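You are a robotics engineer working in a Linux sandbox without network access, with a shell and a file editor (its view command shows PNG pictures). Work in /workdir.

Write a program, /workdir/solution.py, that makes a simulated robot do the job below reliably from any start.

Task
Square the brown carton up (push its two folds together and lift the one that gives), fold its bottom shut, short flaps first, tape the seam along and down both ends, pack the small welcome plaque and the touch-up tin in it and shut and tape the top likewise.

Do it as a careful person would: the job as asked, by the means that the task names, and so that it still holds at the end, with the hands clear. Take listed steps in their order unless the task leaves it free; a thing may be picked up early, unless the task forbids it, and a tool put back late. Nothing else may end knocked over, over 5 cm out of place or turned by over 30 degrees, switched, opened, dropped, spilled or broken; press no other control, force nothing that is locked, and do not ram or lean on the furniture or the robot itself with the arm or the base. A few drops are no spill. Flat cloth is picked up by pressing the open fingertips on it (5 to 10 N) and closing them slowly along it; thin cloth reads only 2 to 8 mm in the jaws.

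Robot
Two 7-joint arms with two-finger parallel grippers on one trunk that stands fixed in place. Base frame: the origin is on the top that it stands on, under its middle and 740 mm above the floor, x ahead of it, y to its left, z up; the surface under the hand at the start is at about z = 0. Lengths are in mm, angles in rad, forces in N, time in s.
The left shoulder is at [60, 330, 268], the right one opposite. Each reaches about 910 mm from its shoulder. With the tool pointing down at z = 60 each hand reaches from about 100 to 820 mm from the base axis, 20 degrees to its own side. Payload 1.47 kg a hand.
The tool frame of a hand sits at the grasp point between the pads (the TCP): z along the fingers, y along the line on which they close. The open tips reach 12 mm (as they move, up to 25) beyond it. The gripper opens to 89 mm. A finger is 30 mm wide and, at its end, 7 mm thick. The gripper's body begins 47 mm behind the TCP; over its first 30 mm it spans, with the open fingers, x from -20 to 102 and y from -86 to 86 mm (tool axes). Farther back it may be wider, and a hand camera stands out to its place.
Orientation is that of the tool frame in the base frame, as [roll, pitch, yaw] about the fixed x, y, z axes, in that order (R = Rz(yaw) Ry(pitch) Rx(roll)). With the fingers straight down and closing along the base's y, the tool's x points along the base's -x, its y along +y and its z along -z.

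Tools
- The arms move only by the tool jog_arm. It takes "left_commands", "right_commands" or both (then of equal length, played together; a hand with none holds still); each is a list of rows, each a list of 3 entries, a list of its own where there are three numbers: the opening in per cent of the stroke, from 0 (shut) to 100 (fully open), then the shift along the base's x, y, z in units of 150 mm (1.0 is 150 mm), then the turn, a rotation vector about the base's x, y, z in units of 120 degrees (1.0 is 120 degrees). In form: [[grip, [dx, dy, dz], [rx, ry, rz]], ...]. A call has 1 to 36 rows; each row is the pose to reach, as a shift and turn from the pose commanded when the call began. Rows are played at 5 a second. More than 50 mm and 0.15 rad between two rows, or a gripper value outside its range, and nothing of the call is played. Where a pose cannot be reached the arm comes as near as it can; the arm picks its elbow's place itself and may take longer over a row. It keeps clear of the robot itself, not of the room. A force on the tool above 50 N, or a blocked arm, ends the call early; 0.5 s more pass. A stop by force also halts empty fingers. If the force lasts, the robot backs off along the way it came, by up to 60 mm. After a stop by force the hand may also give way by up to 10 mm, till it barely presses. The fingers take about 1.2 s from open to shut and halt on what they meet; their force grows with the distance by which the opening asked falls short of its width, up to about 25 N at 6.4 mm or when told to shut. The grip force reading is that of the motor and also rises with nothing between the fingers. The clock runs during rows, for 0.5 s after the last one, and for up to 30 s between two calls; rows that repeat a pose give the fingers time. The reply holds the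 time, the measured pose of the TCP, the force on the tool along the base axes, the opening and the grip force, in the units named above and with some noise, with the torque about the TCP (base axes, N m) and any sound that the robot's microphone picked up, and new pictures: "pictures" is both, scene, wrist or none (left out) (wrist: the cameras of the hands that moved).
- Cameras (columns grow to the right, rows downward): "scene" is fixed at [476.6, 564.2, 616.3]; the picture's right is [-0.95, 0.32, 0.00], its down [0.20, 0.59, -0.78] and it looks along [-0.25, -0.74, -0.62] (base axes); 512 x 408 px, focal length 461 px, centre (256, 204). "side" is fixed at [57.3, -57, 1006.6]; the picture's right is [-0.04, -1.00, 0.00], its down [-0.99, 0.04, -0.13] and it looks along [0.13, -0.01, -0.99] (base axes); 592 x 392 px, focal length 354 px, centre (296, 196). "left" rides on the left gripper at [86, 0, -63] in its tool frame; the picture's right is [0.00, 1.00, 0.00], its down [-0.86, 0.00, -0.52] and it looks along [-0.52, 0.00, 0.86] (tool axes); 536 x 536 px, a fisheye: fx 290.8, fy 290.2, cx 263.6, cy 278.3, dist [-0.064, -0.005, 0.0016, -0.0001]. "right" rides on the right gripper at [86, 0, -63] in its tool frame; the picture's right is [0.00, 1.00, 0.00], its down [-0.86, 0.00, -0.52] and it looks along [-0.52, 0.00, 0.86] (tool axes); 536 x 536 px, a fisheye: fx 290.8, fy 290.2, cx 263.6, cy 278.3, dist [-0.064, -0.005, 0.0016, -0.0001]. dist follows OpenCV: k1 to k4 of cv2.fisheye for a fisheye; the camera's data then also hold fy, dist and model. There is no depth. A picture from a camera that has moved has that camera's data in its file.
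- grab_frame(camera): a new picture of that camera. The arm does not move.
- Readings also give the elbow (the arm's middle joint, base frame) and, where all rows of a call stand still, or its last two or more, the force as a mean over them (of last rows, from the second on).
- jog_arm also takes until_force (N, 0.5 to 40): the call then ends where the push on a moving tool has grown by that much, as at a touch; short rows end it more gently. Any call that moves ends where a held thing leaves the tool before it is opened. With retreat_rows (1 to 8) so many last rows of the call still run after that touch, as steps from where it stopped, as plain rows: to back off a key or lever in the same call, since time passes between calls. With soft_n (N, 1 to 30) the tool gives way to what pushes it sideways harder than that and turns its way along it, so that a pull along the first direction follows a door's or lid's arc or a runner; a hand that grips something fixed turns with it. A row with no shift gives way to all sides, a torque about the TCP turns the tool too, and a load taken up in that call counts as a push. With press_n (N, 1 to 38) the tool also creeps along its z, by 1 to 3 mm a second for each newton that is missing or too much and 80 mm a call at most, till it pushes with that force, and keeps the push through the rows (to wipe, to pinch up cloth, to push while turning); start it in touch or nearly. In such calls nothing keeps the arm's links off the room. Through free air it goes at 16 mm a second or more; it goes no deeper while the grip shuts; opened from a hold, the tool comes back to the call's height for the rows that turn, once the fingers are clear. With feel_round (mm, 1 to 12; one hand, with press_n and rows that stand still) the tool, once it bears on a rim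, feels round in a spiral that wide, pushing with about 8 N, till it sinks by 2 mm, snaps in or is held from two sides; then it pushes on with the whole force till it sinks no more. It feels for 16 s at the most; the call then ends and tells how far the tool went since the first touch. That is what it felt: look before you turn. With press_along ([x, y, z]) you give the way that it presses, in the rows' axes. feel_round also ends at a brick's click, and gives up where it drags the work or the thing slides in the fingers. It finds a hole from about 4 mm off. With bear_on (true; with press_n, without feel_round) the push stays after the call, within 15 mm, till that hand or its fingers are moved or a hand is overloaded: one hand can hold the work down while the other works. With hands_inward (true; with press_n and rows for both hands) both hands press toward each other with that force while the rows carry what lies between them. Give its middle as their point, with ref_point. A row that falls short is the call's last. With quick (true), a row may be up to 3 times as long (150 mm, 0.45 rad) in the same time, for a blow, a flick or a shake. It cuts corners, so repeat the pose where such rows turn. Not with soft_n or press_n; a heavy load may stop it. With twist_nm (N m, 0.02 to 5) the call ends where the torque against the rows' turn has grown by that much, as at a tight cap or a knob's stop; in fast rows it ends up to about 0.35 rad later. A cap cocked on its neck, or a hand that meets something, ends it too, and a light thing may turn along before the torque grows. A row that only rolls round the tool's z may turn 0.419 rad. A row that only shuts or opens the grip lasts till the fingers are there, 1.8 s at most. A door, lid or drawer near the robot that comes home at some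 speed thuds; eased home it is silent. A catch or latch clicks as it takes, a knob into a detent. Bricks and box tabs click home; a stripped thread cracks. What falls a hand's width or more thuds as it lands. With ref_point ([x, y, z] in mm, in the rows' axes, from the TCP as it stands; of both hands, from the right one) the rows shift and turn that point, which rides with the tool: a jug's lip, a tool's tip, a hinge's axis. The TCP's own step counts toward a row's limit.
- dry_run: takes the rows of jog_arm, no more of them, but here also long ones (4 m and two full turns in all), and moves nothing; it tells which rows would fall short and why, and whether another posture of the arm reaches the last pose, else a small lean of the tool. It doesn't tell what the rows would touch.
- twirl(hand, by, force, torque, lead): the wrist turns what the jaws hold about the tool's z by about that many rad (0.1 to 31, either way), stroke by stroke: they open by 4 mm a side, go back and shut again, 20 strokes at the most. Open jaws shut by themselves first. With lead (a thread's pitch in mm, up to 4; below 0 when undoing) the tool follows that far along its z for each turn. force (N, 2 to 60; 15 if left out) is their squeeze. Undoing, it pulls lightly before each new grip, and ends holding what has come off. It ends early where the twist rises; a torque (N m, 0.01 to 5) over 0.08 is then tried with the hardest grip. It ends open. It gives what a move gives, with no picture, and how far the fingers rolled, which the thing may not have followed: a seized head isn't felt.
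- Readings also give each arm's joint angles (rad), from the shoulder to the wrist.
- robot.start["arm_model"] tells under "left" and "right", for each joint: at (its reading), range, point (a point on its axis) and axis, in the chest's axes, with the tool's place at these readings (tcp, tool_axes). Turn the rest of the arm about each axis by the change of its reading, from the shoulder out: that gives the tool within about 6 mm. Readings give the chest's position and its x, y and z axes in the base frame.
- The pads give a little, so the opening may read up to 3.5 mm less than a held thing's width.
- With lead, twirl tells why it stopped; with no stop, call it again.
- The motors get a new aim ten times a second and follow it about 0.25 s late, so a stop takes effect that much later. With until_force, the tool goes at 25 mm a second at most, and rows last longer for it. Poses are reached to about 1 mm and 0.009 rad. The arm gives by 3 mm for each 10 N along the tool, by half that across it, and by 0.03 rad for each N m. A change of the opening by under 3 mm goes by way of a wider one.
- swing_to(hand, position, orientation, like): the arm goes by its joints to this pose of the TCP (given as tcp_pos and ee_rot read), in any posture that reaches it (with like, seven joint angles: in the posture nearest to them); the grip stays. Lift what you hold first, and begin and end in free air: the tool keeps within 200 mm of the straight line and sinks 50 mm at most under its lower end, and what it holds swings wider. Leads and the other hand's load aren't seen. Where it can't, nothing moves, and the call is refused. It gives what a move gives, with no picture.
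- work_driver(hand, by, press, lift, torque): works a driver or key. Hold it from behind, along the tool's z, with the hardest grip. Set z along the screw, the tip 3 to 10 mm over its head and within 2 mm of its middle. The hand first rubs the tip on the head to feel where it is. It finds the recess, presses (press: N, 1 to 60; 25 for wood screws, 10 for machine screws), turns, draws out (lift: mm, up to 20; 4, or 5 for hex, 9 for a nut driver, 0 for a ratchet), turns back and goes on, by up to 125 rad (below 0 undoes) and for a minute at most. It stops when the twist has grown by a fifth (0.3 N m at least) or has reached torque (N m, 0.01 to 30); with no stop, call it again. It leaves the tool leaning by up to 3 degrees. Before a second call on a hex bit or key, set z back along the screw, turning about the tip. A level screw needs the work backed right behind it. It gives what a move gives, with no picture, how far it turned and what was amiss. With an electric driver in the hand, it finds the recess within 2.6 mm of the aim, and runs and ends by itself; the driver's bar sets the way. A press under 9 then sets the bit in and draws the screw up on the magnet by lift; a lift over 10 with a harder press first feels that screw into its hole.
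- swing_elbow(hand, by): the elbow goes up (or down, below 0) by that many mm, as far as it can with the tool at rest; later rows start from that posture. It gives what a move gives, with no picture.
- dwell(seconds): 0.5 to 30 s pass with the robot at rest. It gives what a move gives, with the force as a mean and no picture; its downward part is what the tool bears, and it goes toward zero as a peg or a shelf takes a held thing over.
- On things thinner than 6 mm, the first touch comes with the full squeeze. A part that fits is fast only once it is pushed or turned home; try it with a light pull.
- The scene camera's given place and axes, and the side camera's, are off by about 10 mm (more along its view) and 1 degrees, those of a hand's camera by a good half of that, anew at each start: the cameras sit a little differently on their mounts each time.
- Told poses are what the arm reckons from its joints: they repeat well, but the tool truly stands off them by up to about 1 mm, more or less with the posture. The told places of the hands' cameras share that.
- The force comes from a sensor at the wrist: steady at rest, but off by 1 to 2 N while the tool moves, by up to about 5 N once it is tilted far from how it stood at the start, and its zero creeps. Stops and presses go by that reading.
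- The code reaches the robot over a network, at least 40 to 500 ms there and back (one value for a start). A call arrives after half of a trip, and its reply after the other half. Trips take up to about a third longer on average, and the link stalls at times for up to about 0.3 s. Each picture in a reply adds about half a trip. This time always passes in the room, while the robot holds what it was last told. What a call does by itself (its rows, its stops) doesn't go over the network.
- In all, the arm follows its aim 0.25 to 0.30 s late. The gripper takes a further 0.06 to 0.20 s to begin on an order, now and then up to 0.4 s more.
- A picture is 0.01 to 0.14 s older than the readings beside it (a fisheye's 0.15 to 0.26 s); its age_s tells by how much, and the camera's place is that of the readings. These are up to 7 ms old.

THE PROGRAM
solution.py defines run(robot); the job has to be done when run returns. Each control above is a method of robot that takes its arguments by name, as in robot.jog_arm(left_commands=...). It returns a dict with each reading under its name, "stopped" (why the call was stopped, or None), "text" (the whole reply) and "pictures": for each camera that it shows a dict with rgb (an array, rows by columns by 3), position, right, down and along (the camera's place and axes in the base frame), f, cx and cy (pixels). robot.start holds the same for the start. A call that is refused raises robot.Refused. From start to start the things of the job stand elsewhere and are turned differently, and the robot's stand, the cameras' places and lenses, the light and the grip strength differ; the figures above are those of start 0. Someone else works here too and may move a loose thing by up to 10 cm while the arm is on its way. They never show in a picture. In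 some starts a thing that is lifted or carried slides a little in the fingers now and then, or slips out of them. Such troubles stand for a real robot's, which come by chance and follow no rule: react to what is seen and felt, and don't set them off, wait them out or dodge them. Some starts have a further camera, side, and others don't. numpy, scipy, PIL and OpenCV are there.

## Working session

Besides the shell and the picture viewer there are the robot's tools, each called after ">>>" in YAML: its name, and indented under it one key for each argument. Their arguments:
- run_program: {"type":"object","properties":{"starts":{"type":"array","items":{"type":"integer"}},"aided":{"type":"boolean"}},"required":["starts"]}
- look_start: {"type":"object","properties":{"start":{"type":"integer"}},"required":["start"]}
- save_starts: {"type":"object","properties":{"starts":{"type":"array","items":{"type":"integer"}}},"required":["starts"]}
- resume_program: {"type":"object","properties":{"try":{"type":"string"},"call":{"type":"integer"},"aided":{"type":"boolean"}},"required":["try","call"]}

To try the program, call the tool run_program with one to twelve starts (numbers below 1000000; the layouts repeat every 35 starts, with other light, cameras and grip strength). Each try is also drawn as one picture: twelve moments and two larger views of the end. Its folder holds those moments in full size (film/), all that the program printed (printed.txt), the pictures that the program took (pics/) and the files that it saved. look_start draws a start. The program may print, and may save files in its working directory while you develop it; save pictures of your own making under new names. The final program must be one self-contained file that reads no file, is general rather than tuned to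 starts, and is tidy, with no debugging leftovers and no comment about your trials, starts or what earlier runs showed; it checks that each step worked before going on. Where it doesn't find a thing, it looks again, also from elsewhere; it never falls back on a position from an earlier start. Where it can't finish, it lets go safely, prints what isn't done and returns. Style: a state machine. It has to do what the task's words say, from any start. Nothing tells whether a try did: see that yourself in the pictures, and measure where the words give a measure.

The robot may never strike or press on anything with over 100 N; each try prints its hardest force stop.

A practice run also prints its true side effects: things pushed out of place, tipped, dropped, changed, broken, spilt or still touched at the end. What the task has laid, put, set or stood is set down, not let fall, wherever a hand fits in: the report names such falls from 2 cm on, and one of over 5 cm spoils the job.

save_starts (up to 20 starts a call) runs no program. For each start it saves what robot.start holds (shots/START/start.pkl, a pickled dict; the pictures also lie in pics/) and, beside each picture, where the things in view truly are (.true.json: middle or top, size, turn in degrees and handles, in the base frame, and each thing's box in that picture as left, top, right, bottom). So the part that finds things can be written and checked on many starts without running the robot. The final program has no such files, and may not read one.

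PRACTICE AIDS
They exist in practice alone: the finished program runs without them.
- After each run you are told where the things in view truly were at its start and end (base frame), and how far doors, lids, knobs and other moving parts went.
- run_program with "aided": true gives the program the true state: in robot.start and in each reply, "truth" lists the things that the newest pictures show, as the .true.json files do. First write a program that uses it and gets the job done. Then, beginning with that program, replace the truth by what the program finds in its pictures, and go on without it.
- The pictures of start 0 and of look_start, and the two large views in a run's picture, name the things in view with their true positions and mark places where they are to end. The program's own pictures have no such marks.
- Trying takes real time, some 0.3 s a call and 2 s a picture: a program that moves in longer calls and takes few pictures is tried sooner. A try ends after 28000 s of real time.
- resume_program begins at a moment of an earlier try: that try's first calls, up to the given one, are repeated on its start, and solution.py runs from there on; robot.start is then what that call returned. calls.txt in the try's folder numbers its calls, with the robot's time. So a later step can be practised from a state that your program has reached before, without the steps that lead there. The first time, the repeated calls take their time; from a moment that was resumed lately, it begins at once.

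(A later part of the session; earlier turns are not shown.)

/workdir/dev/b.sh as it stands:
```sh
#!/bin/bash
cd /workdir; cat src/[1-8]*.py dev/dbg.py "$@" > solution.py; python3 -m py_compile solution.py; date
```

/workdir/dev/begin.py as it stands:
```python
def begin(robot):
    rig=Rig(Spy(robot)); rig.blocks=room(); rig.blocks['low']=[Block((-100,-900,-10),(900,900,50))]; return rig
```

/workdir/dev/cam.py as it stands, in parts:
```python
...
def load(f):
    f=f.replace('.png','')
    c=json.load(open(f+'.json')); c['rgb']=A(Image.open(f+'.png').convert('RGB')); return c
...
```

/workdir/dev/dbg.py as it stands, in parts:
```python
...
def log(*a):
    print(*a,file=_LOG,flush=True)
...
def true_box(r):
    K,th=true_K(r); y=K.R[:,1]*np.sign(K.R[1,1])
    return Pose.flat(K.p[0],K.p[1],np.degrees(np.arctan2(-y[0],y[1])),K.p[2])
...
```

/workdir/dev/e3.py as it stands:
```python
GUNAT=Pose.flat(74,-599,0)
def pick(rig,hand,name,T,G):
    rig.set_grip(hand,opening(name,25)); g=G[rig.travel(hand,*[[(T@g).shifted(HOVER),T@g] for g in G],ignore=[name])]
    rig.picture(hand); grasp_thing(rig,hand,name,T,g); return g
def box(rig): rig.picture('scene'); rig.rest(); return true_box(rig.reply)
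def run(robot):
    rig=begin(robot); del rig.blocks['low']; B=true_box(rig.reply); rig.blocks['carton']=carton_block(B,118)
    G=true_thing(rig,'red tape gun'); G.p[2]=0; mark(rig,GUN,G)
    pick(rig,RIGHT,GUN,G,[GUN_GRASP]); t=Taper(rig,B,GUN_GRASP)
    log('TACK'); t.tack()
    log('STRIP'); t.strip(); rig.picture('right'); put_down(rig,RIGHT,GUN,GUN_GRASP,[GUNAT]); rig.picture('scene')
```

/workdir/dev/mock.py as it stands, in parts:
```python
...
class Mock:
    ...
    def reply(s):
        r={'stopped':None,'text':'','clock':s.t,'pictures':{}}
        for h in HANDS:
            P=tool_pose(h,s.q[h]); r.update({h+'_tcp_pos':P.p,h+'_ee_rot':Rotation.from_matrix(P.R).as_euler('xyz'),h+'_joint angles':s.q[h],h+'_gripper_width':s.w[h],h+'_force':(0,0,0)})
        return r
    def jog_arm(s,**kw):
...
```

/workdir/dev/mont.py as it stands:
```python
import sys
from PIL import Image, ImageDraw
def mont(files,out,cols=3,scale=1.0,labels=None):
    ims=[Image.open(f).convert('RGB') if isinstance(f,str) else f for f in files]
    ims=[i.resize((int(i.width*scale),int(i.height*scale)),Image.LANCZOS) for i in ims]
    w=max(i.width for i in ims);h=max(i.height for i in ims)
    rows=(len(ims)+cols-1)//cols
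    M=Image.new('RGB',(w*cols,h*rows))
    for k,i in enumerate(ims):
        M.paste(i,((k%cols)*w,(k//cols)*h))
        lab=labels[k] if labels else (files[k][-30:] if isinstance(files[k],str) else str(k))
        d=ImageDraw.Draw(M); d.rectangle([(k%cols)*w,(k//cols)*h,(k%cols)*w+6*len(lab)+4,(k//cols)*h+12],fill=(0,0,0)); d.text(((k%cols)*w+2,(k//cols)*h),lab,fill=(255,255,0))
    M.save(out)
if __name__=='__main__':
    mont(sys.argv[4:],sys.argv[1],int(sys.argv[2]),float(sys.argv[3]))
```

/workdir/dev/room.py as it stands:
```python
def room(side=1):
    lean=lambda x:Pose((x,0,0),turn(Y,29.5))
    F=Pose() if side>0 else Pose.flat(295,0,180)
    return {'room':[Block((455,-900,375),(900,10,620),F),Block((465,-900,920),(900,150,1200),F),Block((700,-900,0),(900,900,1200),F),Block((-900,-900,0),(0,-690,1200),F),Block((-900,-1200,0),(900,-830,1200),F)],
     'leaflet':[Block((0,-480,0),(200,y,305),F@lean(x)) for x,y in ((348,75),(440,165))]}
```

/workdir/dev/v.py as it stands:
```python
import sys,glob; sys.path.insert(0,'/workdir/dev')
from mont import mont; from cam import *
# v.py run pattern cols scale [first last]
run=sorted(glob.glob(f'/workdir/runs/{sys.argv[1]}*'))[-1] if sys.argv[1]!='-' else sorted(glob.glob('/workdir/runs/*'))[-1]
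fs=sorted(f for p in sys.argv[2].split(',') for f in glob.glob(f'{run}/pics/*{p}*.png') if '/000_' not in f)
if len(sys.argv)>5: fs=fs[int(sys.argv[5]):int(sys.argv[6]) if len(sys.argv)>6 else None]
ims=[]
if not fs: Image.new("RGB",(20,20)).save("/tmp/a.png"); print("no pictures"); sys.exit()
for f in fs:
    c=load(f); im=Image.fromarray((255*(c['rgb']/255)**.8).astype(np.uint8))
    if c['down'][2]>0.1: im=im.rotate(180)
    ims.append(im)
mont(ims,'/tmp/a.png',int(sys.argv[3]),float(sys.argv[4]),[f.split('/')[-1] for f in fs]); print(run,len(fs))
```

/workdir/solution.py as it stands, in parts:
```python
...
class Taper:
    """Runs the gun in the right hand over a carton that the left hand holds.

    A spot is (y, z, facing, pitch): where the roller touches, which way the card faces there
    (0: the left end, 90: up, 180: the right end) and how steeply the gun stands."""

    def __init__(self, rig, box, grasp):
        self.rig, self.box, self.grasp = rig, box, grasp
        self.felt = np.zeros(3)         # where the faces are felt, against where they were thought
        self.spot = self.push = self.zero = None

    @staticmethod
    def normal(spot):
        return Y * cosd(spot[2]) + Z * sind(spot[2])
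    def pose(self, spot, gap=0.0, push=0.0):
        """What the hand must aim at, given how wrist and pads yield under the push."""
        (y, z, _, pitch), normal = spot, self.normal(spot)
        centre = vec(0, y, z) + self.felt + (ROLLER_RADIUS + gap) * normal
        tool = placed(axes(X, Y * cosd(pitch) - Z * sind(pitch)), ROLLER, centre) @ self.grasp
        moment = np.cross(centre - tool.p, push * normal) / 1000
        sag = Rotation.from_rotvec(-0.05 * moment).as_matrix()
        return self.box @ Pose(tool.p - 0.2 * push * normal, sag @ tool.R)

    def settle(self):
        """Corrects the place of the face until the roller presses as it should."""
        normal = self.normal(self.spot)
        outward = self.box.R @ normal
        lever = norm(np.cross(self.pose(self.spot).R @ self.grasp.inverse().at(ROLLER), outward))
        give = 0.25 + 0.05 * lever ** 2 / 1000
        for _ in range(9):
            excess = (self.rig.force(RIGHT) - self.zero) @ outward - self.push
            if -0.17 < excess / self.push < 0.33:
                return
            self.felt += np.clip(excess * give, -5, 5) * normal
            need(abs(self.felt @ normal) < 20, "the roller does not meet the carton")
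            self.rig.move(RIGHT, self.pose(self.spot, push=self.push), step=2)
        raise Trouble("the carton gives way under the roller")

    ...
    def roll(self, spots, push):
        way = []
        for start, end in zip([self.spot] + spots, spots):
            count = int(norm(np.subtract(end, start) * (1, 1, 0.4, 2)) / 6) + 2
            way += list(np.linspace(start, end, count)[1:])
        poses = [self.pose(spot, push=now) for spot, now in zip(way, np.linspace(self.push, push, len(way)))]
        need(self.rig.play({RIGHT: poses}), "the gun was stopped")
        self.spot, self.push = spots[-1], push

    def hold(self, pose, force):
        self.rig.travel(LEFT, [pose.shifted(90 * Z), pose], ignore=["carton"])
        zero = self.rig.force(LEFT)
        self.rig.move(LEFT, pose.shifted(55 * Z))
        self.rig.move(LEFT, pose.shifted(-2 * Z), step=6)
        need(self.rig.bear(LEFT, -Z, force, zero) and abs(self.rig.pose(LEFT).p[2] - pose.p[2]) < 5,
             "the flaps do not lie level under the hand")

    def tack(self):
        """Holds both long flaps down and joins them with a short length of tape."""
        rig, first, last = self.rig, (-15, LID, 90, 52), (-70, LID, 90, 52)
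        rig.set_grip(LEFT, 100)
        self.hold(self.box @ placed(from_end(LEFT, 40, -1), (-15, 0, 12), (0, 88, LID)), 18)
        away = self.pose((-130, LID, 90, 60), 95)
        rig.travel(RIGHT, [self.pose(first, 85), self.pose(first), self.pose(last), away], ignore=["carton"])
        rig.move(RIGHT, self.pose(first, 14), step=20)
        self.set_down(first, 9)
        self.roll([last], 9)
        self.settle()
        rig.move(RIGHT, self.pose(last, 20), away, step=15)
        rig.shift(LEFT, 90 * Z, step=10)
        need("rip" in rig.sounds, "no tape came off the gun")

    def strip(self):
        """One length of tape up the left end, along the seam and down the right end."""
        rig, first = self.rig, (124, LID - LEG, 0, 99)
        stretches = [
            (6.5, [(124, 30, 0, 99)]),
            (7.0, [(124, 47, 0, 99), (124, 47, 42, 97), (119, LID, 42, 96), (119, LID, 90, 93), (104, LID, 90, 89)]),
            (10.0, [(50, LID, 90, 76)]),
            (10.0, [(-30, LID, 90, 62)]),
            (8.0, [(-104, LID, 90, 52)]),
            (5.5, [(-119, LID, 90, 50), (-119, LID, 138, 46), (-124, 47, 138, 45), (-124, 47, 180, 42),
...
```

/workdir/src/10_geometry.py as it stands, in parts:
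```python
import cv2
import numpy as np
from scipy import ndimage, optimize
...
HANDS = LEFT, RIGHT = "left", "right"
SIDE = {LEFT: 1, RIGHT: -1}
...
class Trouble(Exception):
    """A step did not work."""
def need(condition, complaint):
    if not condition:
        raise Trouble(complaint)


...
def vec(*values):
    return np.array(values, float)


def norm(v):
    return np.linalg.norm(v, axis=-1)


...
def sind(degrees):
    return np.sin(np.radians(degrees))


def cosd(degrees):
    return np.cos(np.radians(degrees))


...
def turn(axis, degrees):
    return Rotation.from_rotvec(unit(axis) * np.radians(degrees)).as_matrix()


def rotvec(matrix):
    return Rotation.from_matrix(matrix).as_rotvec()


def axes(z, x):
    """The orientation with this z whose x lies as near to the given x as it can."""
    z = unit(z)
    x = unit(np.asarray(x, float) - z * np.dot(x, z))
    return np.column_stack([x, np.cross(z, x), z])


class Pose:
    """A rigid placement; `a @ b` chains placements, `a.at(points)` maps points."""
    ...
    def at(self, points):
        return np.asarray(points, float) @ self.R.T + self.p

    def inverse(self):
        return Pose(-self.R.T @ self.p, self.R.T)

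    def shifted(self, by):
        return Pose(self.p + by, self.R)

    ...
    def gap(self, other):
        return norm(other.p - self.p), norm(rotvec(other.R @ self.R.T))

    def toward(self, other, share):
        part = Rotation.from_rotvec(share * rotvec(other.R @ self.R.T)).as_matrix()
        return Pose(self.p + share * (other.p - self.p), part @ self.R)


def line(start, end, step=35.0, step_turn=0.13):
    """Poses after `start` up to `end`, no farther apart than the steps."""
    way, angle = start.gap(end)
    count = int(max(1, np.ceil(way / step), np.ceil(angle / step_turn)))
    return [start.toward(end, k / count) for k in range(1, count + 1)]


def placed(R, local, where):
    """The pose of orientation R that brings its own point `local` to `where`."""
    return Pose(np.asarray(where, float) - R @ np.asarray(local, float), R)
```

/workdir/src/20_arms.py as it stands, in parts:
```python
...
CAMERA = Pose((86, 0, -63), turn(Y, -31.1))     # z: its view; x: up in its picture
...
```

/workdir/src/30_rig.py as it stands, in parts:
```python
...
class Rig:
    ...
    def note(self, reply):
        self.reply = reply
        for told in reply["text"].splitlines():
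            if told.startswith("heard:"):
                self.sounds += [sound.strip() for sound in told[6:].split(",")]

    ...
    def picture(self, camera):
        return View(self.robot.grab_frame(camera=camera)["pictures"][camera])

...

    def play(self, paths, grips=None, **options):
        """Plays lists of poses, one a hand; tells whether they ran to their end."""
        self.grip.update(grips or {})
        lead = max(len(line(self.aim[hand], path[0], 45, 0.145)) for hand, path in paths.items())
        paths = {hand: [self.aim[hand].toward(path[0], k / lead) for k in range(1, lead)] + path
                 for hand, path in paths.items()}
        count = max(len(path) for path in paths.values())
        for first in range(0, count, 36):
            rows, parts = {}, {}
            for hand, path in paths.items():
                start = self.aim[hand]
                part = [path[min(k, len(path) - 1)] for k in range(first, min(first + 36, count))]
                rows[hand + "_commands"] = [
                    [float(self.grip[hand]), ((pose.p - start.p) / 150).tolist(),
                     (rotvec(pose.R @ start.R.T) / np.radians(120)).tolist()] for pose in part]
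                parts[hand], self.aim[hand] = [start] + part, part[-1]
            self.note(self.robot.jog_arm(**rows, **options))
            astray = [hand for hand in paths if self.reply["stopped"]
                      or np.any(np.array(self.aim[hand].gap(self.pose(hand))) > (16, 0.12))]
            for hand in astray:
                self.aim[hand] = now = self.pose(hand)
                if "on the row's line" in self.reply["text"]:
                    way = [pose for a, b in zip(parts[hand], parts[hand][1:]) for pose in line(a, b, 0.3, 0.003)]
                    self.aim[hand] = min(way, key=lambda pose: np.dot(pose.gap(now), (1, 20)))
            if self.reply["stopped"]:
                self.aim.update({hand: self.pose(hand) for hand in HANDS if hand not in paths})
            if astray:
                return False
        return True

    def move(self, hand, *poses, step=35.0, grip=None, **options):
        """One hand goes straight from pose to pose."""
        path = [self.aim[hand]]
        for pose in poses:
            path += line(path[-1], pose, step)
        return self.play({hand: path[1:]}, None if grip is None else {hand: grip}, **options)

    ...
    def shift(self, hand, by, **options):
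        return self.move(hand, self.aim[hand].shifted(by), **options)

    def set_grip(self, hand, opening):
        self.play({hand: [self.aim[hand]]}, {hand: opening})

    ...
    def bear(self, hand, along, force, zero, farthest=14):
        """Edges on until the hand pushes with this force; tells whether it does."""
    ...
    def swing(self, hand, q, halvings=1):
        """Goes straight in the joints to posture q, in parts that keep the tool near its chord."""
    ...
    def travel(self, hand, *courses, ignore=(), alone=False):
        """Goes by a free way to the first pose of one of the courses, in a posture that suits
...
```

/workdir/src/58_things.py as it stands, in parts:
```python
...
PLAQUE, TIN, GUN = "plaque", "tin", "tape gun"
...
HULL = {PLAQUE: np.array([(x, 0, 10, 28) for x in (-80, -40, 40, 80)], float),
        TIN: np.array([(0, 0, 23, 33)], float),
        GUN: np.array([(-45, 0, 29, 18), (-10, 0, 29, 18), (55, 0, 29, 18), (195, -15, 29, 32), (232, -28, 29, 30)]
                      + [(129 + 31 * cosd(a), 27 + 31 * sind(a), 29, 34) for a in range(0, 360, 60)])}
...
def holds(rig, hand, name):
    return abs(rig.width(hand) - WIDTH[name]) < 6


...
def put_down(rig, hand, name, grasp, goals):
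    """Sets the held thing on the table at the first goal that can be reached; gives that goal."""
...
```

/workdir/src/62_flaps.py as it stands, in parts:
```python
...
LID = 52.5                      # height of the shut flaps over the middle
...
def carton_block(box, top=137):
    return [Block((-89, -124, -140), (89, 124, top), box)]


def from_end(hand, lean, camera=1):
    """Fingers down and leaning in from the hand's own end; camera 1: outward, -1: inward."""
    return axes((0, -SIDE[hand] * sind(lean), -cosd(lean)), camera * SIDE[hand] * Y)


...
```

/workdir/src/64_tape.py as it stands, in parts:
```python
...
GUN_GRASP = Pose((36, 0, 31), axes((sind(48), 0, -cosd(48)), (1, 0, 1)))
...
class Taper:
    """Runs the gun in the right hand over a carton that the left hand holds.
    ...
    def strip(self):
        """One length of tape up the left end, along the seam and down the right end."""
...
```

View /tmp/a.png

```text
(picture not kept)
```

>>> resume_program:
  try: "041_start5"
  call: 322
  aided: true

```text
start 5: the program crashed; ended at 747 s after 8 calls; force stops 1, the hardest at 88 N; side effects: none; picture: runs/042_start5/film.png
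truly, at the start (base frame, mm): brown carton middle [148.0, -137.0, 2.0], turned -90.0 degrees; small welcome plaque middle [69.0, 184.0, 10.0], turned -168.0 degrees; brown carton inside top [103.0, -137.0, 89.0], turned -90.0 degrees; touch-up tin middle [134.0, 91.0, 23.0], turned 104.0 degrees; carton leaflet middle [488.0, -222.0, 133.0], turned -90.0 degrees; brown carton back top flap middle [242.0, -307.0, 12.0], turned to 0.0 degrees (shut 90.0, open 0.0); brown carton left top flap middle [238.0, -102.0, 9.0], turned to 0.0 degrees (shut 90.0, open 0.0); brown carton front top flap middle [242.0, -137.0, 2.0], turned to 0.0 degrees (shut 90.0, open 0.0); red tape gun middle [168.0, -582.0, 29.0], turned 0.0 degrees; brown carton back wall middle [148.0, -307.0, 12.0], turned to 178.0 degrees (shut 90.0, open 0.0); brown carton left wall middle [148.0, -102.0, 9.0], turned to 2.0 degrees (shut 90.0, open 0.0)
truly, at the end (base frame, mm): brown carton middle [293.0, -37.0, 53.0], turned -92.0 degrees; small welcome plaque middle [151.0, -26.0, 17.0], turned -92.0 degrees; brown carton inside top [206.0, -35.0, 8.0], turned -92.0 degrees; touch-up tin middle [211.0, -28.0, 27.0], turned -47.0 degrees; brown carton left top flap middle [208.0, 44.0, 102.0], turned to 86.7 degrees (shut 90.0, open 0.0); brown carton right top flap middle [203.0, -113.0, 102.0], turned to 86.7 degrees (shut 90.0, open 0.0); brown carton left wall middle [210.0, 87.0, 52.0], turned to 89.9 degrees (shut 90.0, open 0.0); brown carton right wall middle [202.0, -156.0, 52.0], turned to 89.9 degrees (shut 90.0, open 0.0); brown carton left bottom flap middle [208.0, 44.0, 6.0], turned to 89.7 degrees (shut 90.0, open 0.0); brown carton right bottom flap middle [203.0, -113.0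, 6.0], turned to 89.7 degrees (shut 90.0, open 0.0); brown carton back top flap middle [148.0, -33.0, 135.0], turned to 42.7 degrees (shut 90.0, open 0.0); brown carton front top flap middle [264.0, -36.0, 135.0], turned to 42.0 degrees (shut 90.0, open 0.0); brown carton back wall middle [119.0, -32.0, 52.0], turned to 90.1 degrees (shut 90.0, open 0.0); brown carton back bottom flap middle [162.0, -33.0, 2.0], turned to 90.0 degrees (shut 90.0, open 0.0); brown carton front bottom flap middle [249.0, -36.0, 2.0], turned to 90.0 degrees (shut 90.0, open 0.0); carton leaflet middle [488.0, -222.0, 133.0], turned -90.0 degrees
truly, parts that move: brown carton back top flap turns from 90 (shut) to 0 (open) degrees: 0 at the start, 0 to 54.2 on the way, 42.7 at the end; brown carton left top flap turns from 90 (shut) to 0 (open) degrees: 0 at the start, 0 to 136 on the way, 86.7 at the end; brown carton front top flap turns from 90 (shut) to 0 (open) degrees: 0 at the start, -0.1 to 62.1 on the way, 42 at the end; brown carton back wall turns from 90 (shut) to 0 (open) degrees: 178 at the start, 90.1 to 178 on the way, 90.1 at the end; brown carton left wall turns from 90 (shut) to 0 (open) degrees: 2 at the start, 2 to 89.9 on the way, 89.9 at the end; brown carton right wall turns from 90 (shut) to 0 (open) degrees: 89.9 at the start, 89.9 to 89.9 on the way, 89.9 at the end; brown carton right top flap turns from 90 (shut) to 0 (open) degrees: 0 at the start, 0 to 135.3 on the way, 86.7 at the end; brown carton right bottom flap turns from 90 (shut) to 0 (open) degrees: 89.9 at the start, 89.7 to 89.9 on the way, 89.7 at the end
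Traceback (most recent call last):
  File "solution.py", line 972, in run
    G=true_thing(rig,'red tape gun'); G.p[2]=0; mark(rig,GUN,G)
                                      ^^^
AttributeError: 'NoneType' object has no attribute 'p'
```

```bash
cd /workdir && python3 dev/l.py | sed 's/W=90 bB=90 fB=90 lB=90 rB=90//;s/L\[[^]]*\] F\[[^]]*\]\( w[0-9]*\)\? R/R/' | cut -c1-150
```

```text
17:26 042_start5 calls 330
323 pic side 
324 dwell 741.7 L[211,144,150] w89 R[199,-213,150] w88  bT=43 fT=42 lT=87 rT=87 K[206,-34,52] p-90 y-2
325 pic scene 
326 dwell 743.5 L[211,144,150] w89 R[199,-213,150] w88 
327 pic left 
328 dwell 745.3 L[211,144,150] w89 R[199,-213,150] w88 
329 pic right 
330 dwell 747.1 L[211,144,150] w89 R[199,-213,150] w88 
```

```bash
cd /workdir && sed -i "s/^    G=true_thing/    rig.travel(RIGHT,[(GUNAT@GUN_GRASP).shifted(220*Z)]); rig.picture('right'); rig.rest(); G=true_thing/" dev/e3.py; dev/b.sh dev/room.py dev/begin.py dev/e3.py
```

```text
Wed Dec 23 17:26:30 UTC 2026
```

>>> resume_program:
  try: "041_start5"
  call: 322
  aided: true

```text
start 5: the program crashed; ended at 809 s after 36 calls; force stops 0; side effects: tape gun is still touched; picture: runs/043_start5/film.png
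truly, at the start (base frame, mm): brown carton middle [148.0, -137.0, 2.0], turned -90.0 degrees; small welcome plaque middle [69.0, 184.0, 10.0], turned -168.0 degrees; brown carton inside top [103.0, -137.0, 89.0], turned -90.0 degrees; touch-up tin middle [134.0, 91.0, 23.0], turned 104.0 degrees; carton leaflet middle [488.0, -222.0, 133.0], turned -90.0 degrees; brown carton back top flap middle [242.0, -307.0, 12.0], turned to 0.0 degrees (shut 90.0, open 0.0); brown carton left top flap middle [238.0, -102.0, 9.0], turned to 0.0 degrees (shut 90.0, open 0.0); brown carton front top flap middle [242.0, -137.0, 2.0], turned to 0.0 degrees (shut 90.0, open 0.0); red tape gun middle [168.0, -582.0, 29.0], turned 0.0 degrees; brown carton back wall middle [148.0, -307.0, 12.0], turned to 178.0 degrees (shut 90.0, open 0.0); brown carton left wall middle [148.0, -102.0, 9.0], turned to 2.0 degrees (shut 90.0, open 0.0)
truly, at the end (base frame, mm): brown carton middle [292.0, -37.0, 52.0], turned -92.0 degrees; small welcome plaque middle [151.0, -26.0, 17.0], turned -92.0 degrees; brown carton inside top [206.0, -34.0, 8.0], turned -92.0 degrees; touch-up tin middle [211.0, -28.0, 27.0], turned -47.0 degrees; brown carton left top flap middle [208.0, 44.0, 99.0], turned to 90.0 degrees (shut 90.0, open 0.0); red tape gun middle [200.0, -192.0, 359.0], turned 89.0 degrees; brown carton left wall middle [210.0, 87.0, 52.0], turned to 89.9 degrees (shut 90.0, open 0.0); brown carton front top flap middle [249.0, -36.0, 103.0], turned to 90.3 degrees (shut 90.0, open 0.0); brown carton back top flap middle [162.0, -33.0, 103.0], turned to 90.3 degrees (shut 90.0, open 0.0); brown carton left bottom flap middle [208.0, 44.0, 5.0], turned to 89.7 degrees (shut 90.0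, open 0.0); brown carton back wall middle [119.0, -32.0, 52.0], turned to 90.1 degrees (shut 90.0, open 0.0); brown carton front bottom flap middle [249.0, -36.0, 2.0], turned to 90.0 degrees (shut 90.0, open 0.0); brown carton right top flap middle [203.0, -113.0, 99.0], turned to 90.0 degrees (shut 90.0, open 0.0); brown carton back bottom flap middle [162.0, -33.0, 2.0], turned to 90.0 degrees (shut 90.0, open 0.0); brown carton right bottom flap middle [203.0, -113.0, 5.0], turned to 89.7 degrees (shut 90.0, open 0.0); brown carton right wall middle [202.0, -156.0, 52.0], turned to 89.9 degrees (shut 90.0, open 0.0)
truly, parts that move: brown carton back top flap turns from 90 (shut) to 0 (open) degrees: 0 at the start, 0 to 90.3 on the way, 90.3 at the end; brown carton left top flap turns from 90 (shut) to 0 (open) degrees: 0 at the start, 0 to 90 on the way, 90 at the end; brown carton front top flap turns from 90 (shut) to 0 (open) degrees: 0 at the start, 0 to 90.3 on the way, 90.3 at the end; brown carton back wall turns from 90 (shut) to 0 (open) degrees: 178 at the start, 90.1 to 178 on the way, 90.1 at the end; brown carton left wall turns from 90 (shut) to 0 (open) degrees: 2 at the start, 2 to 89.9 on the way, 89.9 at the end; brown carton right top flap turns from 90 (shut) to 0 (open) degrees: 86.7 at the start, 86.7 to 90 on the way, 90 at the end; brown carton right wall turns from 90 (shut) to 0 (open) degrees: 89.9 at the start, 89.9 to 89.9 on the way, 89.9 at the end; brown carton left bottom flap turns from 90 (shut) to 0 (open) degrees: 89.7 at the start, 89.7 to 89.7 on the way, 89.7 at the end
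Traceback (most recent call last):
  File "solution.py", line 975, in run
    log('STRIP'); t.strip(); rig.picture('right'); put_down(rig,RIGHT,GUN,GUN_GRASP,[GUNAT]); rig.picture('scene')
                  ~~~~~~~^^
  File "solution.py", line 835, in strip
    self.hold(self.box @ placed(turn(Z, 44) @ from_end(LEFT, 47), (15, 0, 24.2), (-66, 35, LID)), 28)
    ~~~~~~~~~^^^^^^^^^^^^^^^^^^^^^^^^^^^^^^^^^^^^^^^^^^^^^^^^^^^^^^^^^^^^^^^^^^^^^^^^^^^^^^^^^^^^^^^^
  File "solution.py", line 794, in hold
    self.rig.travel(LEFT, [pose.shifted(90 * Z), pose], ignore=["carton"])
    ~~~~~~~~~~~~~~~^^^^^^^^^^^^^^^^^^^^^^^^^^^^^^^^^^^^^^^^^^^^^^^^^^^^^^^
  File "solution.py", line 482, in travel
    if way and all(self.swing(hand, stop) for stop in way):
               ~~~^^^^^^^^^^^^^^^^^^^^^^^^^^^^^^^^^^^^^^^^
  File "solution.py", line 482, in <genexpr>
    if way and all(self.swing(hand, stop) for stop in way):
                   ~~~~~~~~~~^^^^^^^^^^^^
  File "solution.py", line 466, in swing
    raise Trouble(f"the {hand} arm met something on its way")
<run_path>.Trouble: the left arm met something on its way
```

```bash
cd /workdir && python3 dev/l.py | sed 's/W=90 bB=90 fB=90 lB=90 rB=90//;s/L\[[^]]*\] F\[[^]]*\]\( w[0-9]*\)\? R/R/' | cut -c1-150; python3 dev/v.py - right,scene 4 .7
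```

```text
17:28 043_start5 calls 358
323 swing 742.3 R[322,-381,264] w88  bT=43 fT=42 lT=87 rT=87 K[206,-34,52] p-90 y-2
328 pic right 
329 dwell 753.5 L[211,143,150] w89 R[110,-599,251] w88 
330 756.1 R[110,-599,251] w48 
333 pic right 
334 761.2 R[212,-647,86] w48 
335 764.3 R[211,-647,30] w48 
336 765.9 R[211,-647,31] w22 
337 768.2 R[211,-646,131] F[0.1,0.0,-4.8] w22 
TACK
338 769.3 L[211,144,150] w89 
339 swing 771.2 L[210,154,326] w89 W=90 bB=90 fB=90 lB=90 bT=43 fT=42 lT=87 rT=87 K[206,-35,52] p-90 y-2
340 swing 775.3 L[208,49,213] w89  bT=43 fT=42 lT=87 rT=87 K[206,-34,52] p-90 y-2
341 776.4 L[208,50,179] w89 
342 779.3 L[209,48,126] F[-1.9,-3.2,11.1] w91  bT=84 fT=84 lT=89 rT=89 K[206,-34,52] p-90 y-2
343 780.4 L[209,47,124] F[-1.7,-2.9,11.9] w91  bT=87 fT=86 lT=90 rT=90 K[206,-34,52] p-90 y-2
344 781.4 L[209,47,122] F[-1.2,-4.0,11.9] w91  bT=89 fT=88 lT=90 rT=90 K[206,-34,52] p-90 y-2
345 782.5 L[209,47,121] F[-1.6,-1.4,15.2] w91  bT=90 fT=90 lT=90 rT=90 K[206,-34,52] p-90 y-2
350 792.9 R[204,-148,308] F[0.0,0.5,-3.1] w22 
351 794.3 R[205,-147,297] w22 !! heard: rip
352 795.6 R[206,-147,296] F[-0.3,-1.0,6.3] w22 !! heard: rip
353 798.5 R[203,-202,295] F[-0.1,0.8,4.1] w22 !! heard: rip
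354 799.6 R[204,-203,294] F[-0.8,-0.2,7.4] w22 
355 802.5 R[201,-237,400] F[0.1,0.8,-3.5] w22 !! heard: snap
356 803.9 L[209,50,129] w89 !! stopped in row 3 (left hand): the held thing left the tool; the commanded pose is now the measured one
STRIP
357 807.4 L[209,49,132] F[-1.0,0.4,7.2] 
358 swing 809.3 L[212,48,140] !! stopped (left hand): the held thing left the tool; the commanded pose is now the measured one
/workdir/runs/043_start5 2
```

View /tmp/a.png

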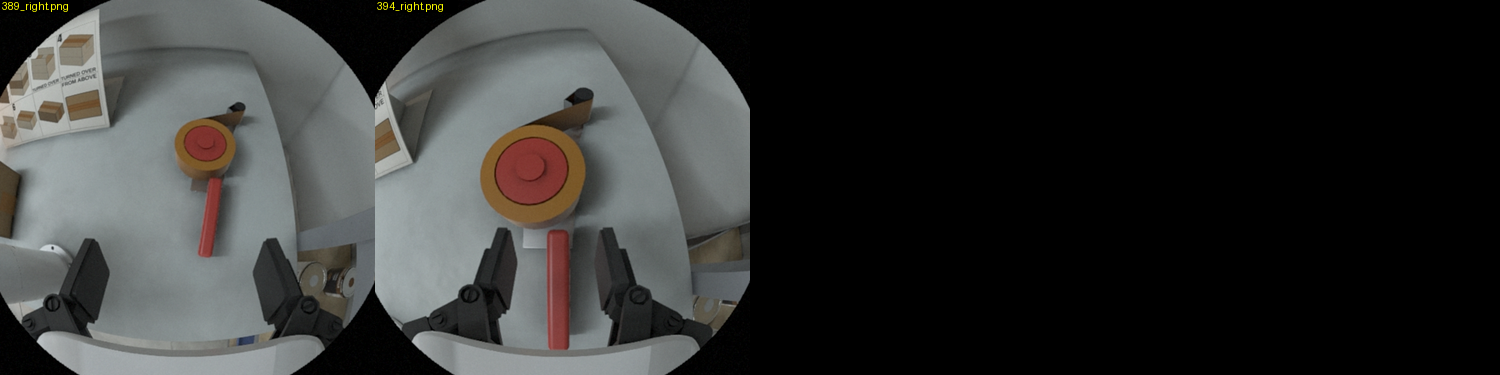

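```bash
cd /workdir && python3 - <<'E'
s=open('src/30_rig.py').read()
a=s.index("    def play("); b=s.index("    def move(")
s=s[:a]+'''    def merely_let_go(self):
        """Whether the last call ended only because an empty hand left what it was touching."""
        return any(f"({hand} hand): the held thing left" in self.reply["text"] and not len(self.load[hand])
                   for hand in HANDS)

    def jog(self, paths, **options):
        """One call with a row for each pose; tells whether the hands got to the last."""
        starts = dict(self.aim)
        rows = {hand + "_commands": [[float(self.grip[hand]), ((pose.p - starts[hand].p) / 150).tolist(),
                                      (rotvec(pose.R @ starts[hand].R.T) / np.radians(120)).tolist()]
                                     for pose in path] for hand, path in paths.items()}
        self.note(self.robot.jog_arm(**rows, **options))
        self.aim.update({hand: path[-1] for hand, path in paths.items()})
        astray = [hand for hand in HANDS if self.reply["stopped"]
                  or np.any(np.array(self.aim[hand].gap(self.pose(hand))) > (16, 0.12))]
        for hand in astray:
            self.aim[hand] = now = self.pose(hand)
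            if hand in paths and "on the row's line" in self.reply["text"]:
                way = [pose for a, b in zip([starts[hand]] + paths[hand], paths[hand])
                       for pose in line(a, b, 0.3, 0.003)]
                self.aim[hand] = min(way, key=lambda pose: np.dot(pose.gap(now), (1, 20)))
        return not astray

    def play(self, paths, grips=None, **options):
        """Plays equally long lists of poses, one a hand; tells whether they ran to their end."""
        self.grip.update(grips or {})
        while all(paths.values()):
            lead = max(len(line(self.aim[hand], path[0], 45, 0.145)) for hand, path in paths.items())
            paths = {hand: [self.aim[hand].toward(path[0], k / lead) for k in range(1, lead)] + path
                     for hand, path in paths.items()}
            played = 36
            if not self.jog({hand: path[:played] for hand, path in paths.items()}, **options):
                if not self.merely_let_go():
                    return False
                row = re.search(r"in row (\\d+)", self.reply["text"])
                played = int(row[1]) - 1 if row else min(36, *map(len, paths.values())) - 1
            paths = {hand: path[played:] for hand, path in paths.items()}
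        return True

'''+s[b:]
s=s.replace('''                if self.reply["stopped"]:
                    self.aim = {either: self.pose(either) for either in HANDS}
                    raise Trouble(f"the {hand} arm met something on its way")
                return True
''','''                if not self.reply["stopped"]:
                    return True
                self.aim = {either: self.pose(either) for either in HANDS}
                need(self.merely_let_go(), f"the {hand} arm was stopped on its way")
                return self.swing(hand, q, halvings)
''')
open('src/30_rig.py','w').write(s)
s=open('src/10_geometry.py').read()
s=s.replace("import cv2\n","import re\n\nimport cv2\n")
open('src/10_geometry.py','w').write(s)
s=open('dev/e3.py').read()
a=s.index("def run")
s=s[:a]+'''def run(robot):
    rig=begin(robot); del rig.blocks['low']; B=true_box(rig.reply); rig.blocks['carton']=carton_block(B,118)
    rig.grip[RIGHT]=0; rig.load[RIGHT]=np.column_stack([GUN_GRASP.inverse().at(HULL[GUN][:,:3]),HULL[GUN][:,3]]); t=Taper(rig,B,GUN_GRASP); rig.shift(LEFT,90*Z,step=10)
    log('STRIP'); t.strip(); rig.picture('right'); put_down(rig,RIGHT,GUN,GUN_GRASP,[GUNAT]); rig.travel(LEFT,[Pose((450,150,350),axes(-Z,X))]); rig.picture('scene')
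'''
open('dev/e3.py','w').write(s)
E
dev/b.sh dev/room.py dev/begin.py dev/e3.py
```

```text
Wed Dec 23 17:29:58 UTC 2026
```

>>> resume_program:
  try: "043_start5"
  call: 355
  aided: true

```text
start 5: the program crashed; ended at 872 s after 29 calls; force stops 0; side effects: tape gun is still touched; picture: runs/044_start5/film.png
truly, at the start (base frame, mm): brown carton middle [148.0, -137.0, 2.0], turned -90.0 degrees; small welcome plaque middle [69.0, 184.0, 10.0], turned -168.0 degrees; brown carton inside top [103.0, -137.0, 89.0], turned -90.0 degrees; touch-up tin middle [134.0, 91.0, 23.0], turned 104.0 degrees; carton leaflet middle [488.0, -222.0, 133.0], turned -90.0 degrees; brown carton back top flap middle [242.0, -307.0, 12.0], turned to 0.0 degrees (shut 90.0, open 0.0); brown carton left top flap middle [238.0, -102.0, 9.0], turned to 0.0 degrees (shut 90.0, open 0.0); brown carton front top flap middle [242.0, -137.0, 2.0], turned to 0.0 degrees (shut 90.0, open 0.0); red tape gun middle [168.0, -582.0, 29.0], turned 0.0 degrees; brown carton back wall middle [148.0, -307.0, 12.0], turned to 178.0 degrees (shut 90.0, open 0.0); brown carton left wall middle [148.0, -102.0, 9.0], turned to 2.0 degrees (shut 90.0, open 0.0)
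truly, at the end (base frame, mm): brown carton middle [293.0, -37.0, 52.0], turned -92.0 degrees; small welcome plaque middle [151.0, -26.0, 17.0], turned -92.0 degrees; brown carton inside top [206.0, -34.0, 8.0], turned -92.0 degrees; touch-up tin middle [211.0, -28.0, 27.0], turned -47.0 degrees; red tape gun middle [199.0, -248.0, 285.0], turned 88.0 degrees; brown carton back top flap middle [162.0, -33.0, 103.0], turned to 90.3 degrees (shut 90.0, open 0.0); brown carton left top flap middle [208.0, 44.0, 99.0], turned to 90.0 degrees (shut 90.0, open 0.0); brown carton front top flap middle [250.0, -36.0, 103.0], turned to 90.2 degrees (shut 90.0, open 0.0); brown carton back wall middle [119.0, -32.0, 52.0], turned to 90.2 degrees (shut 90.0, open 0.0); brown carton right top flap middle [203.0, -113.0, 99.0], turned to 90.0 degrees (shut 90.0, open 0.0); brown carton left wall middle [210.0, 87.0, 52.0], turned to 89.8 degrees (shut 90.0, open 0.0); brown carton back bottom flap middle [162.0, -33.0, 2.0], turned to 90.0 degrees (shut 90.0, open 0.0); brown carton left bottom flap middle [208.0, 44.0, 5.0], turned to 89.8 degrees (shut 90.0, open 0.0); brown carton right wall middle [202.0, -156.0, 52.0], turned to 89.8 degrees (shut 90.0, open 0.0); brown carton front bottom flap middle [250.0, -36.0, 2.0], turned to 90.0 degrees (shut 90.0, open 0.0); brown carton right bottom flap middle [203.0, -113.0, 5.0], turned to 89.8 degrees (shut 90.0, open 0.0)
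truly, parts that move: brown carton back top flap turns from 90 (shut) to 0 (open) degrees: 0 at the start, 0 to 90.3 on the way, 90.3 at the end; brown carton left top flap turns from 90 (shut) to 0 (open) degrees: 0 at the start, 0 to 90 on the way, 90 at the end; brown carton front top flap turns from 90 (shut) to 0 (open) degrees: 0 at the start, 0 to 90.3 on the way, 90.2 at the end; brown carton back wall turns from 90 (shut) to 0 (open) degrees: 178 at the start, 90.1 to 178 on the way, 90.2 at the end; brown carton left wall turns from 90 (shut) to 0 (open) degrees: 2 at the start, 2 to 89.9 on the way, 89.8 at the end; brown carton right top flap turns from 90 (shut) to 0 (open) degrees: 86.7 at the start, 86.7 to 90 on the way, 90 at the end; brown carton right wall turns from 90 (shut) to 0 (open) degrees: 89.9 at the start, 89.8 to 89.9 on the way, 89.8 at the end; brown carton left bottom flap turns from 90 (shut) to 0 (open) degrees: 89.7 at the start, 89.7 to 89.8 on the way, 89.8 at the end
Traceback (most recent call last):
  File "solution.py", line 985, in run
    log('STRIP'); t.strip(); rig.picture('right'); put_down(rig,RIGHT,GUN,GUN_GRASP,[GUNAT]); rig.travel(LEFT,[Pose((450,150,350),axes(-Z,X))]); rig.picture('scene')
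                  ~~~~~~~^^
  File "solution.py", line 859, in strip
    need(whole, "the tape parted early")
    ~~~~^^^^^^^^^^^^^^^^^^^^^^^^^^^^^^^^
  File "solution.py", line 20, in need
    raise Trouble(complaint)
<run_path>.Trouble: the tape parted early
```

```bash
cd /workdir && python3 dev/l.py | sed 's/W=90 bB=90 fB=90 lB=90 rB=90//;s/L\[[^]]*\] F\[[^]]*\]\( w[0-9]*\)\? R/R/' | cut -c1-150; python3 dev/v.py - right,scene 4 .9
```

```text
17:33 044_start5 calls 384
356 803.9 L[209,50,130] w89  bT=90 fT=90 lT=90 rT=90 K[206,-34,52] p-90 y-2 !! stopped in row 3 (left hand): the held thing left the tool; the command
357 806.1 L[208,48,210] w89 
STRIP
358 808.4 L[208,48,210] 
361 816.6 L[136,8,187] 
362 819.4 L[136,8,132] F[-0.6,-0.5,7.9] 
363 820.7 L[136,8,132] F[-1.3,2.9,23.1] 
364 821.8 L[136,8,132] F[-1.4,3.3,26.1] 
366 830.2 R[215,179,234] F[0.1,0.0,-3.3] w22 
367 831.7 R[215,170,236] F[0.9,4.9,-3.7] w22 !! heard: rip
368 833.0 R[215,167,237] F[0.7,6.3,-3.1] w22 
369 835.3 R[214,167,275] F[0.0,5.9,-4.0] w22  bT=90 fT=90 lT=90 rT=90 K[206,-35,52] p-90 y-2 !! heard: snap, rip
370 839.1 R[213,98,317] F[-0.1,1.1,3.4] w22 !! heard: rip
371 842.0 R[210,-1,318] F[0.4,1.3,5.5] w22 !! heard: rip, rip
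372 845.9 R[205,-129,309] F[-0.1,1.1,6.4] w22 !! heard: rip, rip
373 849.4 R[201,-234,294] F[-0.1,1.4,5.8] w22 !! heard: rip, rip
374 853.3 R[202,-304,254] F[-3.7,-25.5,33.6] w22 
375 854.8 R[201,-306,252] F[-1.6,-16.1,25.4] w22 
376 856.2 R[200,-308,245] F[1.3,-0.4,-5.1] w22  bT=90 fT=90 lT=90 rT=90 K[206,-34,52] p-90 y-2
377 857.7 R[200,-301,243] F[-0.3,-1.6,-2.9] w22  bT=90 fT=90 lT=90 rT=90 K[206,-35,52] p-90 y-2
378 859.2 R[200,-297,244] F[-0.3,-5.2,-2.6] w22 !! heard: rip
379 860.9 R[201,-297,224] F[-0.5,-6.3,-2.6] w22  bT=90 fT=90 lT=90 rT=90 K[206,-34,52] p-90 y-2 !! heard: rip
380 862.8 R[200,-297,200] F[0.1,-5.1,-2.8] w22 !! heard: rip, snap, rip
381 864.0 R[201,-296,199] F[-0.1,-6.6,-2.8] w22 
382 865.9 R[202,-260,227] F[-1.2,-15.7,5.0] w22 !! heard: snap
383 869.4 R[200,-284,333] F[0.3,0.2,-3.9] w22 
384 872.1 L[136,8,213] 
no pictures
```

View /tmp/a.png

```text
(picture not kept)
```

```bash
cd /workdir && cat > src/64_tape.py <<'E'
# ---------------------------------------------------------------- taping

ROLLER = vec(235, -32, 29)      # in the gun's frame
ROLLER_RADIUS = 12.5
GUN_GRASP = Pose((36, 0, 31), axes((sind(48), 0, -cosd(48)), (1, 0, 1)))
LEG = 52                        # how far the tape goes down each end


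class Taper:
    """Runs the gun in the right hand over a carton that the left hand holds.

    A spot is (y, z, facing, pitch, push): where the roller touches, which way the card faces there
    (0: the left end, 90: up, 180: the right end), how steeply the gun stands and how hard it
    presses. A push below zero is a gap of so many mm."""

    def __init__(self, rig, box, grasp):
        self.rig, self.box, self.grasp = rig, box, grasp
        self.felt = np.zeros(3)         # where the faces are felt, against where they were thought
        self.spot = self.zero = None

    @staticmethod
    def normal(spot):
        return Y * cosd(spot[2]) + Z * sind(spot[2])

    def pose(self, spot):
        """What the hand must aim at, given how wrist and pads yield under the push."""
        (y, z, _, pitch, push), normal = spot, self.normal(spot)
        centre = vec(0, y, z) + self.felt + (ROLLER_RADIUS + max(0, -push)) * normal
        tool = placed(axes(X, Y * cosd(pitch) - Z * sind(pitch)), ROLLER, centre) @ self.grasp
        force = max(0, push) * normal
        sag = Rotation.from_rotvec(-0.05 * np.cross(centre - tool.p, force) / 1000).as_matrix()
        return self.box @ Pose(tool.p - 0.2 * force, sag @ tool.R)

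    def settle(self):
        """Corrects the place of the face until the roller presses as it should."""
        normal, push = self.normal(self.spot), self.spot[4]
        outward = self.box.R @ normal
        lever = norm(np.cross(self.pose(self.spot).R @ self.grasp.inverse().at(ROLLER), outward))
        give = 0.25 + 0.05 * lever ** 2 / 1000
        for _ in range(9):
            excess = (self.rig.force(RIGHT) - self.zero) @ outward - push
            if -0.17 < excess / push < 0.33:
                return
            self.felt += np.clip(excess * give, -5, 5) * normal
            need(abs(self.felt @ normal) < 20, "the roller does not meet the carton")
            self.rig.move(RIGHT, self.pose(self.spot), step=2)
        raise Trouble("the carton gives way under the roller")

    def set_down(self, spot):
        self.spot, self.zero = spot, self.rig.force(RIGHT)
        self.felt += 4 * self.normal(spot)
        self.rig.move(RIGHT, self.pose(spot), step=4)
        self.settle()

    def roll(self, *spots):
        way = []
        for start, end in zip((self.spot,) + spots, spots):
            count = int(norm(np.subtract(end, start) * (1, 1, 0.4, 2, 1.5)) / 6) + 2
            way += list(np.linspace(start, end, count)[1:])
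        need(self.rig.play({RIGHT: [self.pose(spot) for spot in way]}), "the gun was stopped")
        self.spot = spots[-1]

    def hold(self, pose, force):
        self.rig.travel(LEFT, [pose.shifted(90 * Z), pose], ignore=["carton"])
        zero = self.rig.force(LEFT)
        self.rig.move(LEFT, pose.shifted(55 * Z))
        self.rig.move(LEFT, pose.shifted(-2 * Z), step=6)
        need(self.rig.bear(LEFT, -Z, force, zero) and abs(self.rig.pose(LEFT).p[2] - pose.p[2]) < 5,
             "the flaps do not lie level under the hand")

    def tack(self):
        """Holds both long flaps down and joins them with a short length of tape."""
        rig, first, last = self.rig, (-15, LID, 90, 52, 9), (-70, LID, 90, 52, 9)
        approach = [self.pose(first[:4] + (-85,)), self.pose(first[:4] + (-14,))]
        retreat = [self.pose(last[:4] + (-20,)), self.pose((-130, LID, 90, 60, -95))]
        rig.set_grip(LEFT, 100)
        self.hold(self.box @ placed(from_end(LEFT, 40, -1), (-15, 0, 12), (0, 88, LID)), 18)
        rig.travel(RIGHT, approach + retreat, ignore=["carton"])
        rig.move(RIGHT, approach[1], step=20)
        rig.sounds.clear()
        self.set_down(first)
        self.roll(last)
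        self.settle()
        rig.move(RIGHT, *retreat, step=15)
        rig.shift(LEFT, 90 * Z, step=10)
        need("rip" in rig.sounds, "no tape came off the gun")

    def strip(self):
        """One length of tape up the left end, along the seam and down the right end."""
        rig, foot = self.rig, LID - LEG
        approach = [(-40, LID, 90, 64, -50), (60, LID, 90, 75, -30), (150, LID, 90, 80, -20),
                    (124, 25, 0, 99, -22), (124, foot, 0, 99, -14)]
        stretches = [
            [(124, 47, 0, 99, 6.5), (124, 47, 42, 97, 6), (119, LID, 42, 96, 6), (119, LID, 90, 93, 6),
             (104, LID, 90, 89, 8)],
            [(50, LID, 90, 76, 10)],
            [(-30, LID, 90, 62, 10)],
            [(-100, LID, 90, 52, 9)],
            [(-117, LID, 90, 50, 7), (-121, LID, 100, 49, -4), (-124, 50, 150, 45, -5), (-124, 42, 180, 42, -5),
             (-124, 42, 180, 42, 6.5)],
            [(-124, 15, 180, 42, 6.5)]]
        retreat = [(-124, foot, 180, 54, -25), (-124, foot, 180, 56, -60), (-124, LID + 30, 180, 70, -75)]
        rig.blocks["carton"] = carton_block(self.box, 60)
        rig.set_grip(LEFT, 0)
        self.hold(self.box @ placed(turn(Z, 44) @ from_end(LEFT, 47), (15, 0, 24.2), (-66, 35, LID)), 28)
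        course = approach + [spots[-1] for spots in stretches] + retreat
        rig.travel(RIGHT, [self.pose(spot) for spot in course], ignore=["carton"])
        rig.move(RIGHT, *map(self.pose, approach[1:]), step=15)
        self.set_down((124, foot, 0, 99, 6.5))
        self.roll((124, 15, 0, 99, 6.5))
        self.settle()
        rig.sounds.clear()
        for spots in stretches:
            self.roll(*spots)
            self.settle()
        whole = "rip" in rig.sounds and "snap" not in rig.sounds
        self.roll((-124, foot, 180, 42, 6.5), (-124, foot, 180, 54, 4))       # tipped, the blade cuts
        rig.move(RIGHT, *map(self.pose, retreat), step=15)
        rig.shift(LEFT, 90 * Z, step=10)
        need(whole, "the tape parted early")


E
python3 - <<'E'
s=open('dev/e3.py').read()
s+='''    for h in HANDS:
        eye=B.at((70,SIDE[h]*230,90)); at=B.at((0,SIDE[h]*124,0))
        rig.travel(h,*[[Pose(eye,axes(at-eye,u))@CAMERA.inverse()] for u in (-Z,X,-X,Z)]); rig.picture(h)
'''
open('dev/e3.py','w').write(s)
E
dev/b.sh dev/room.py dev/begin.py dev/e3.py
```

```text
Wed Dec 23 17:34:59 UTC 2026
```

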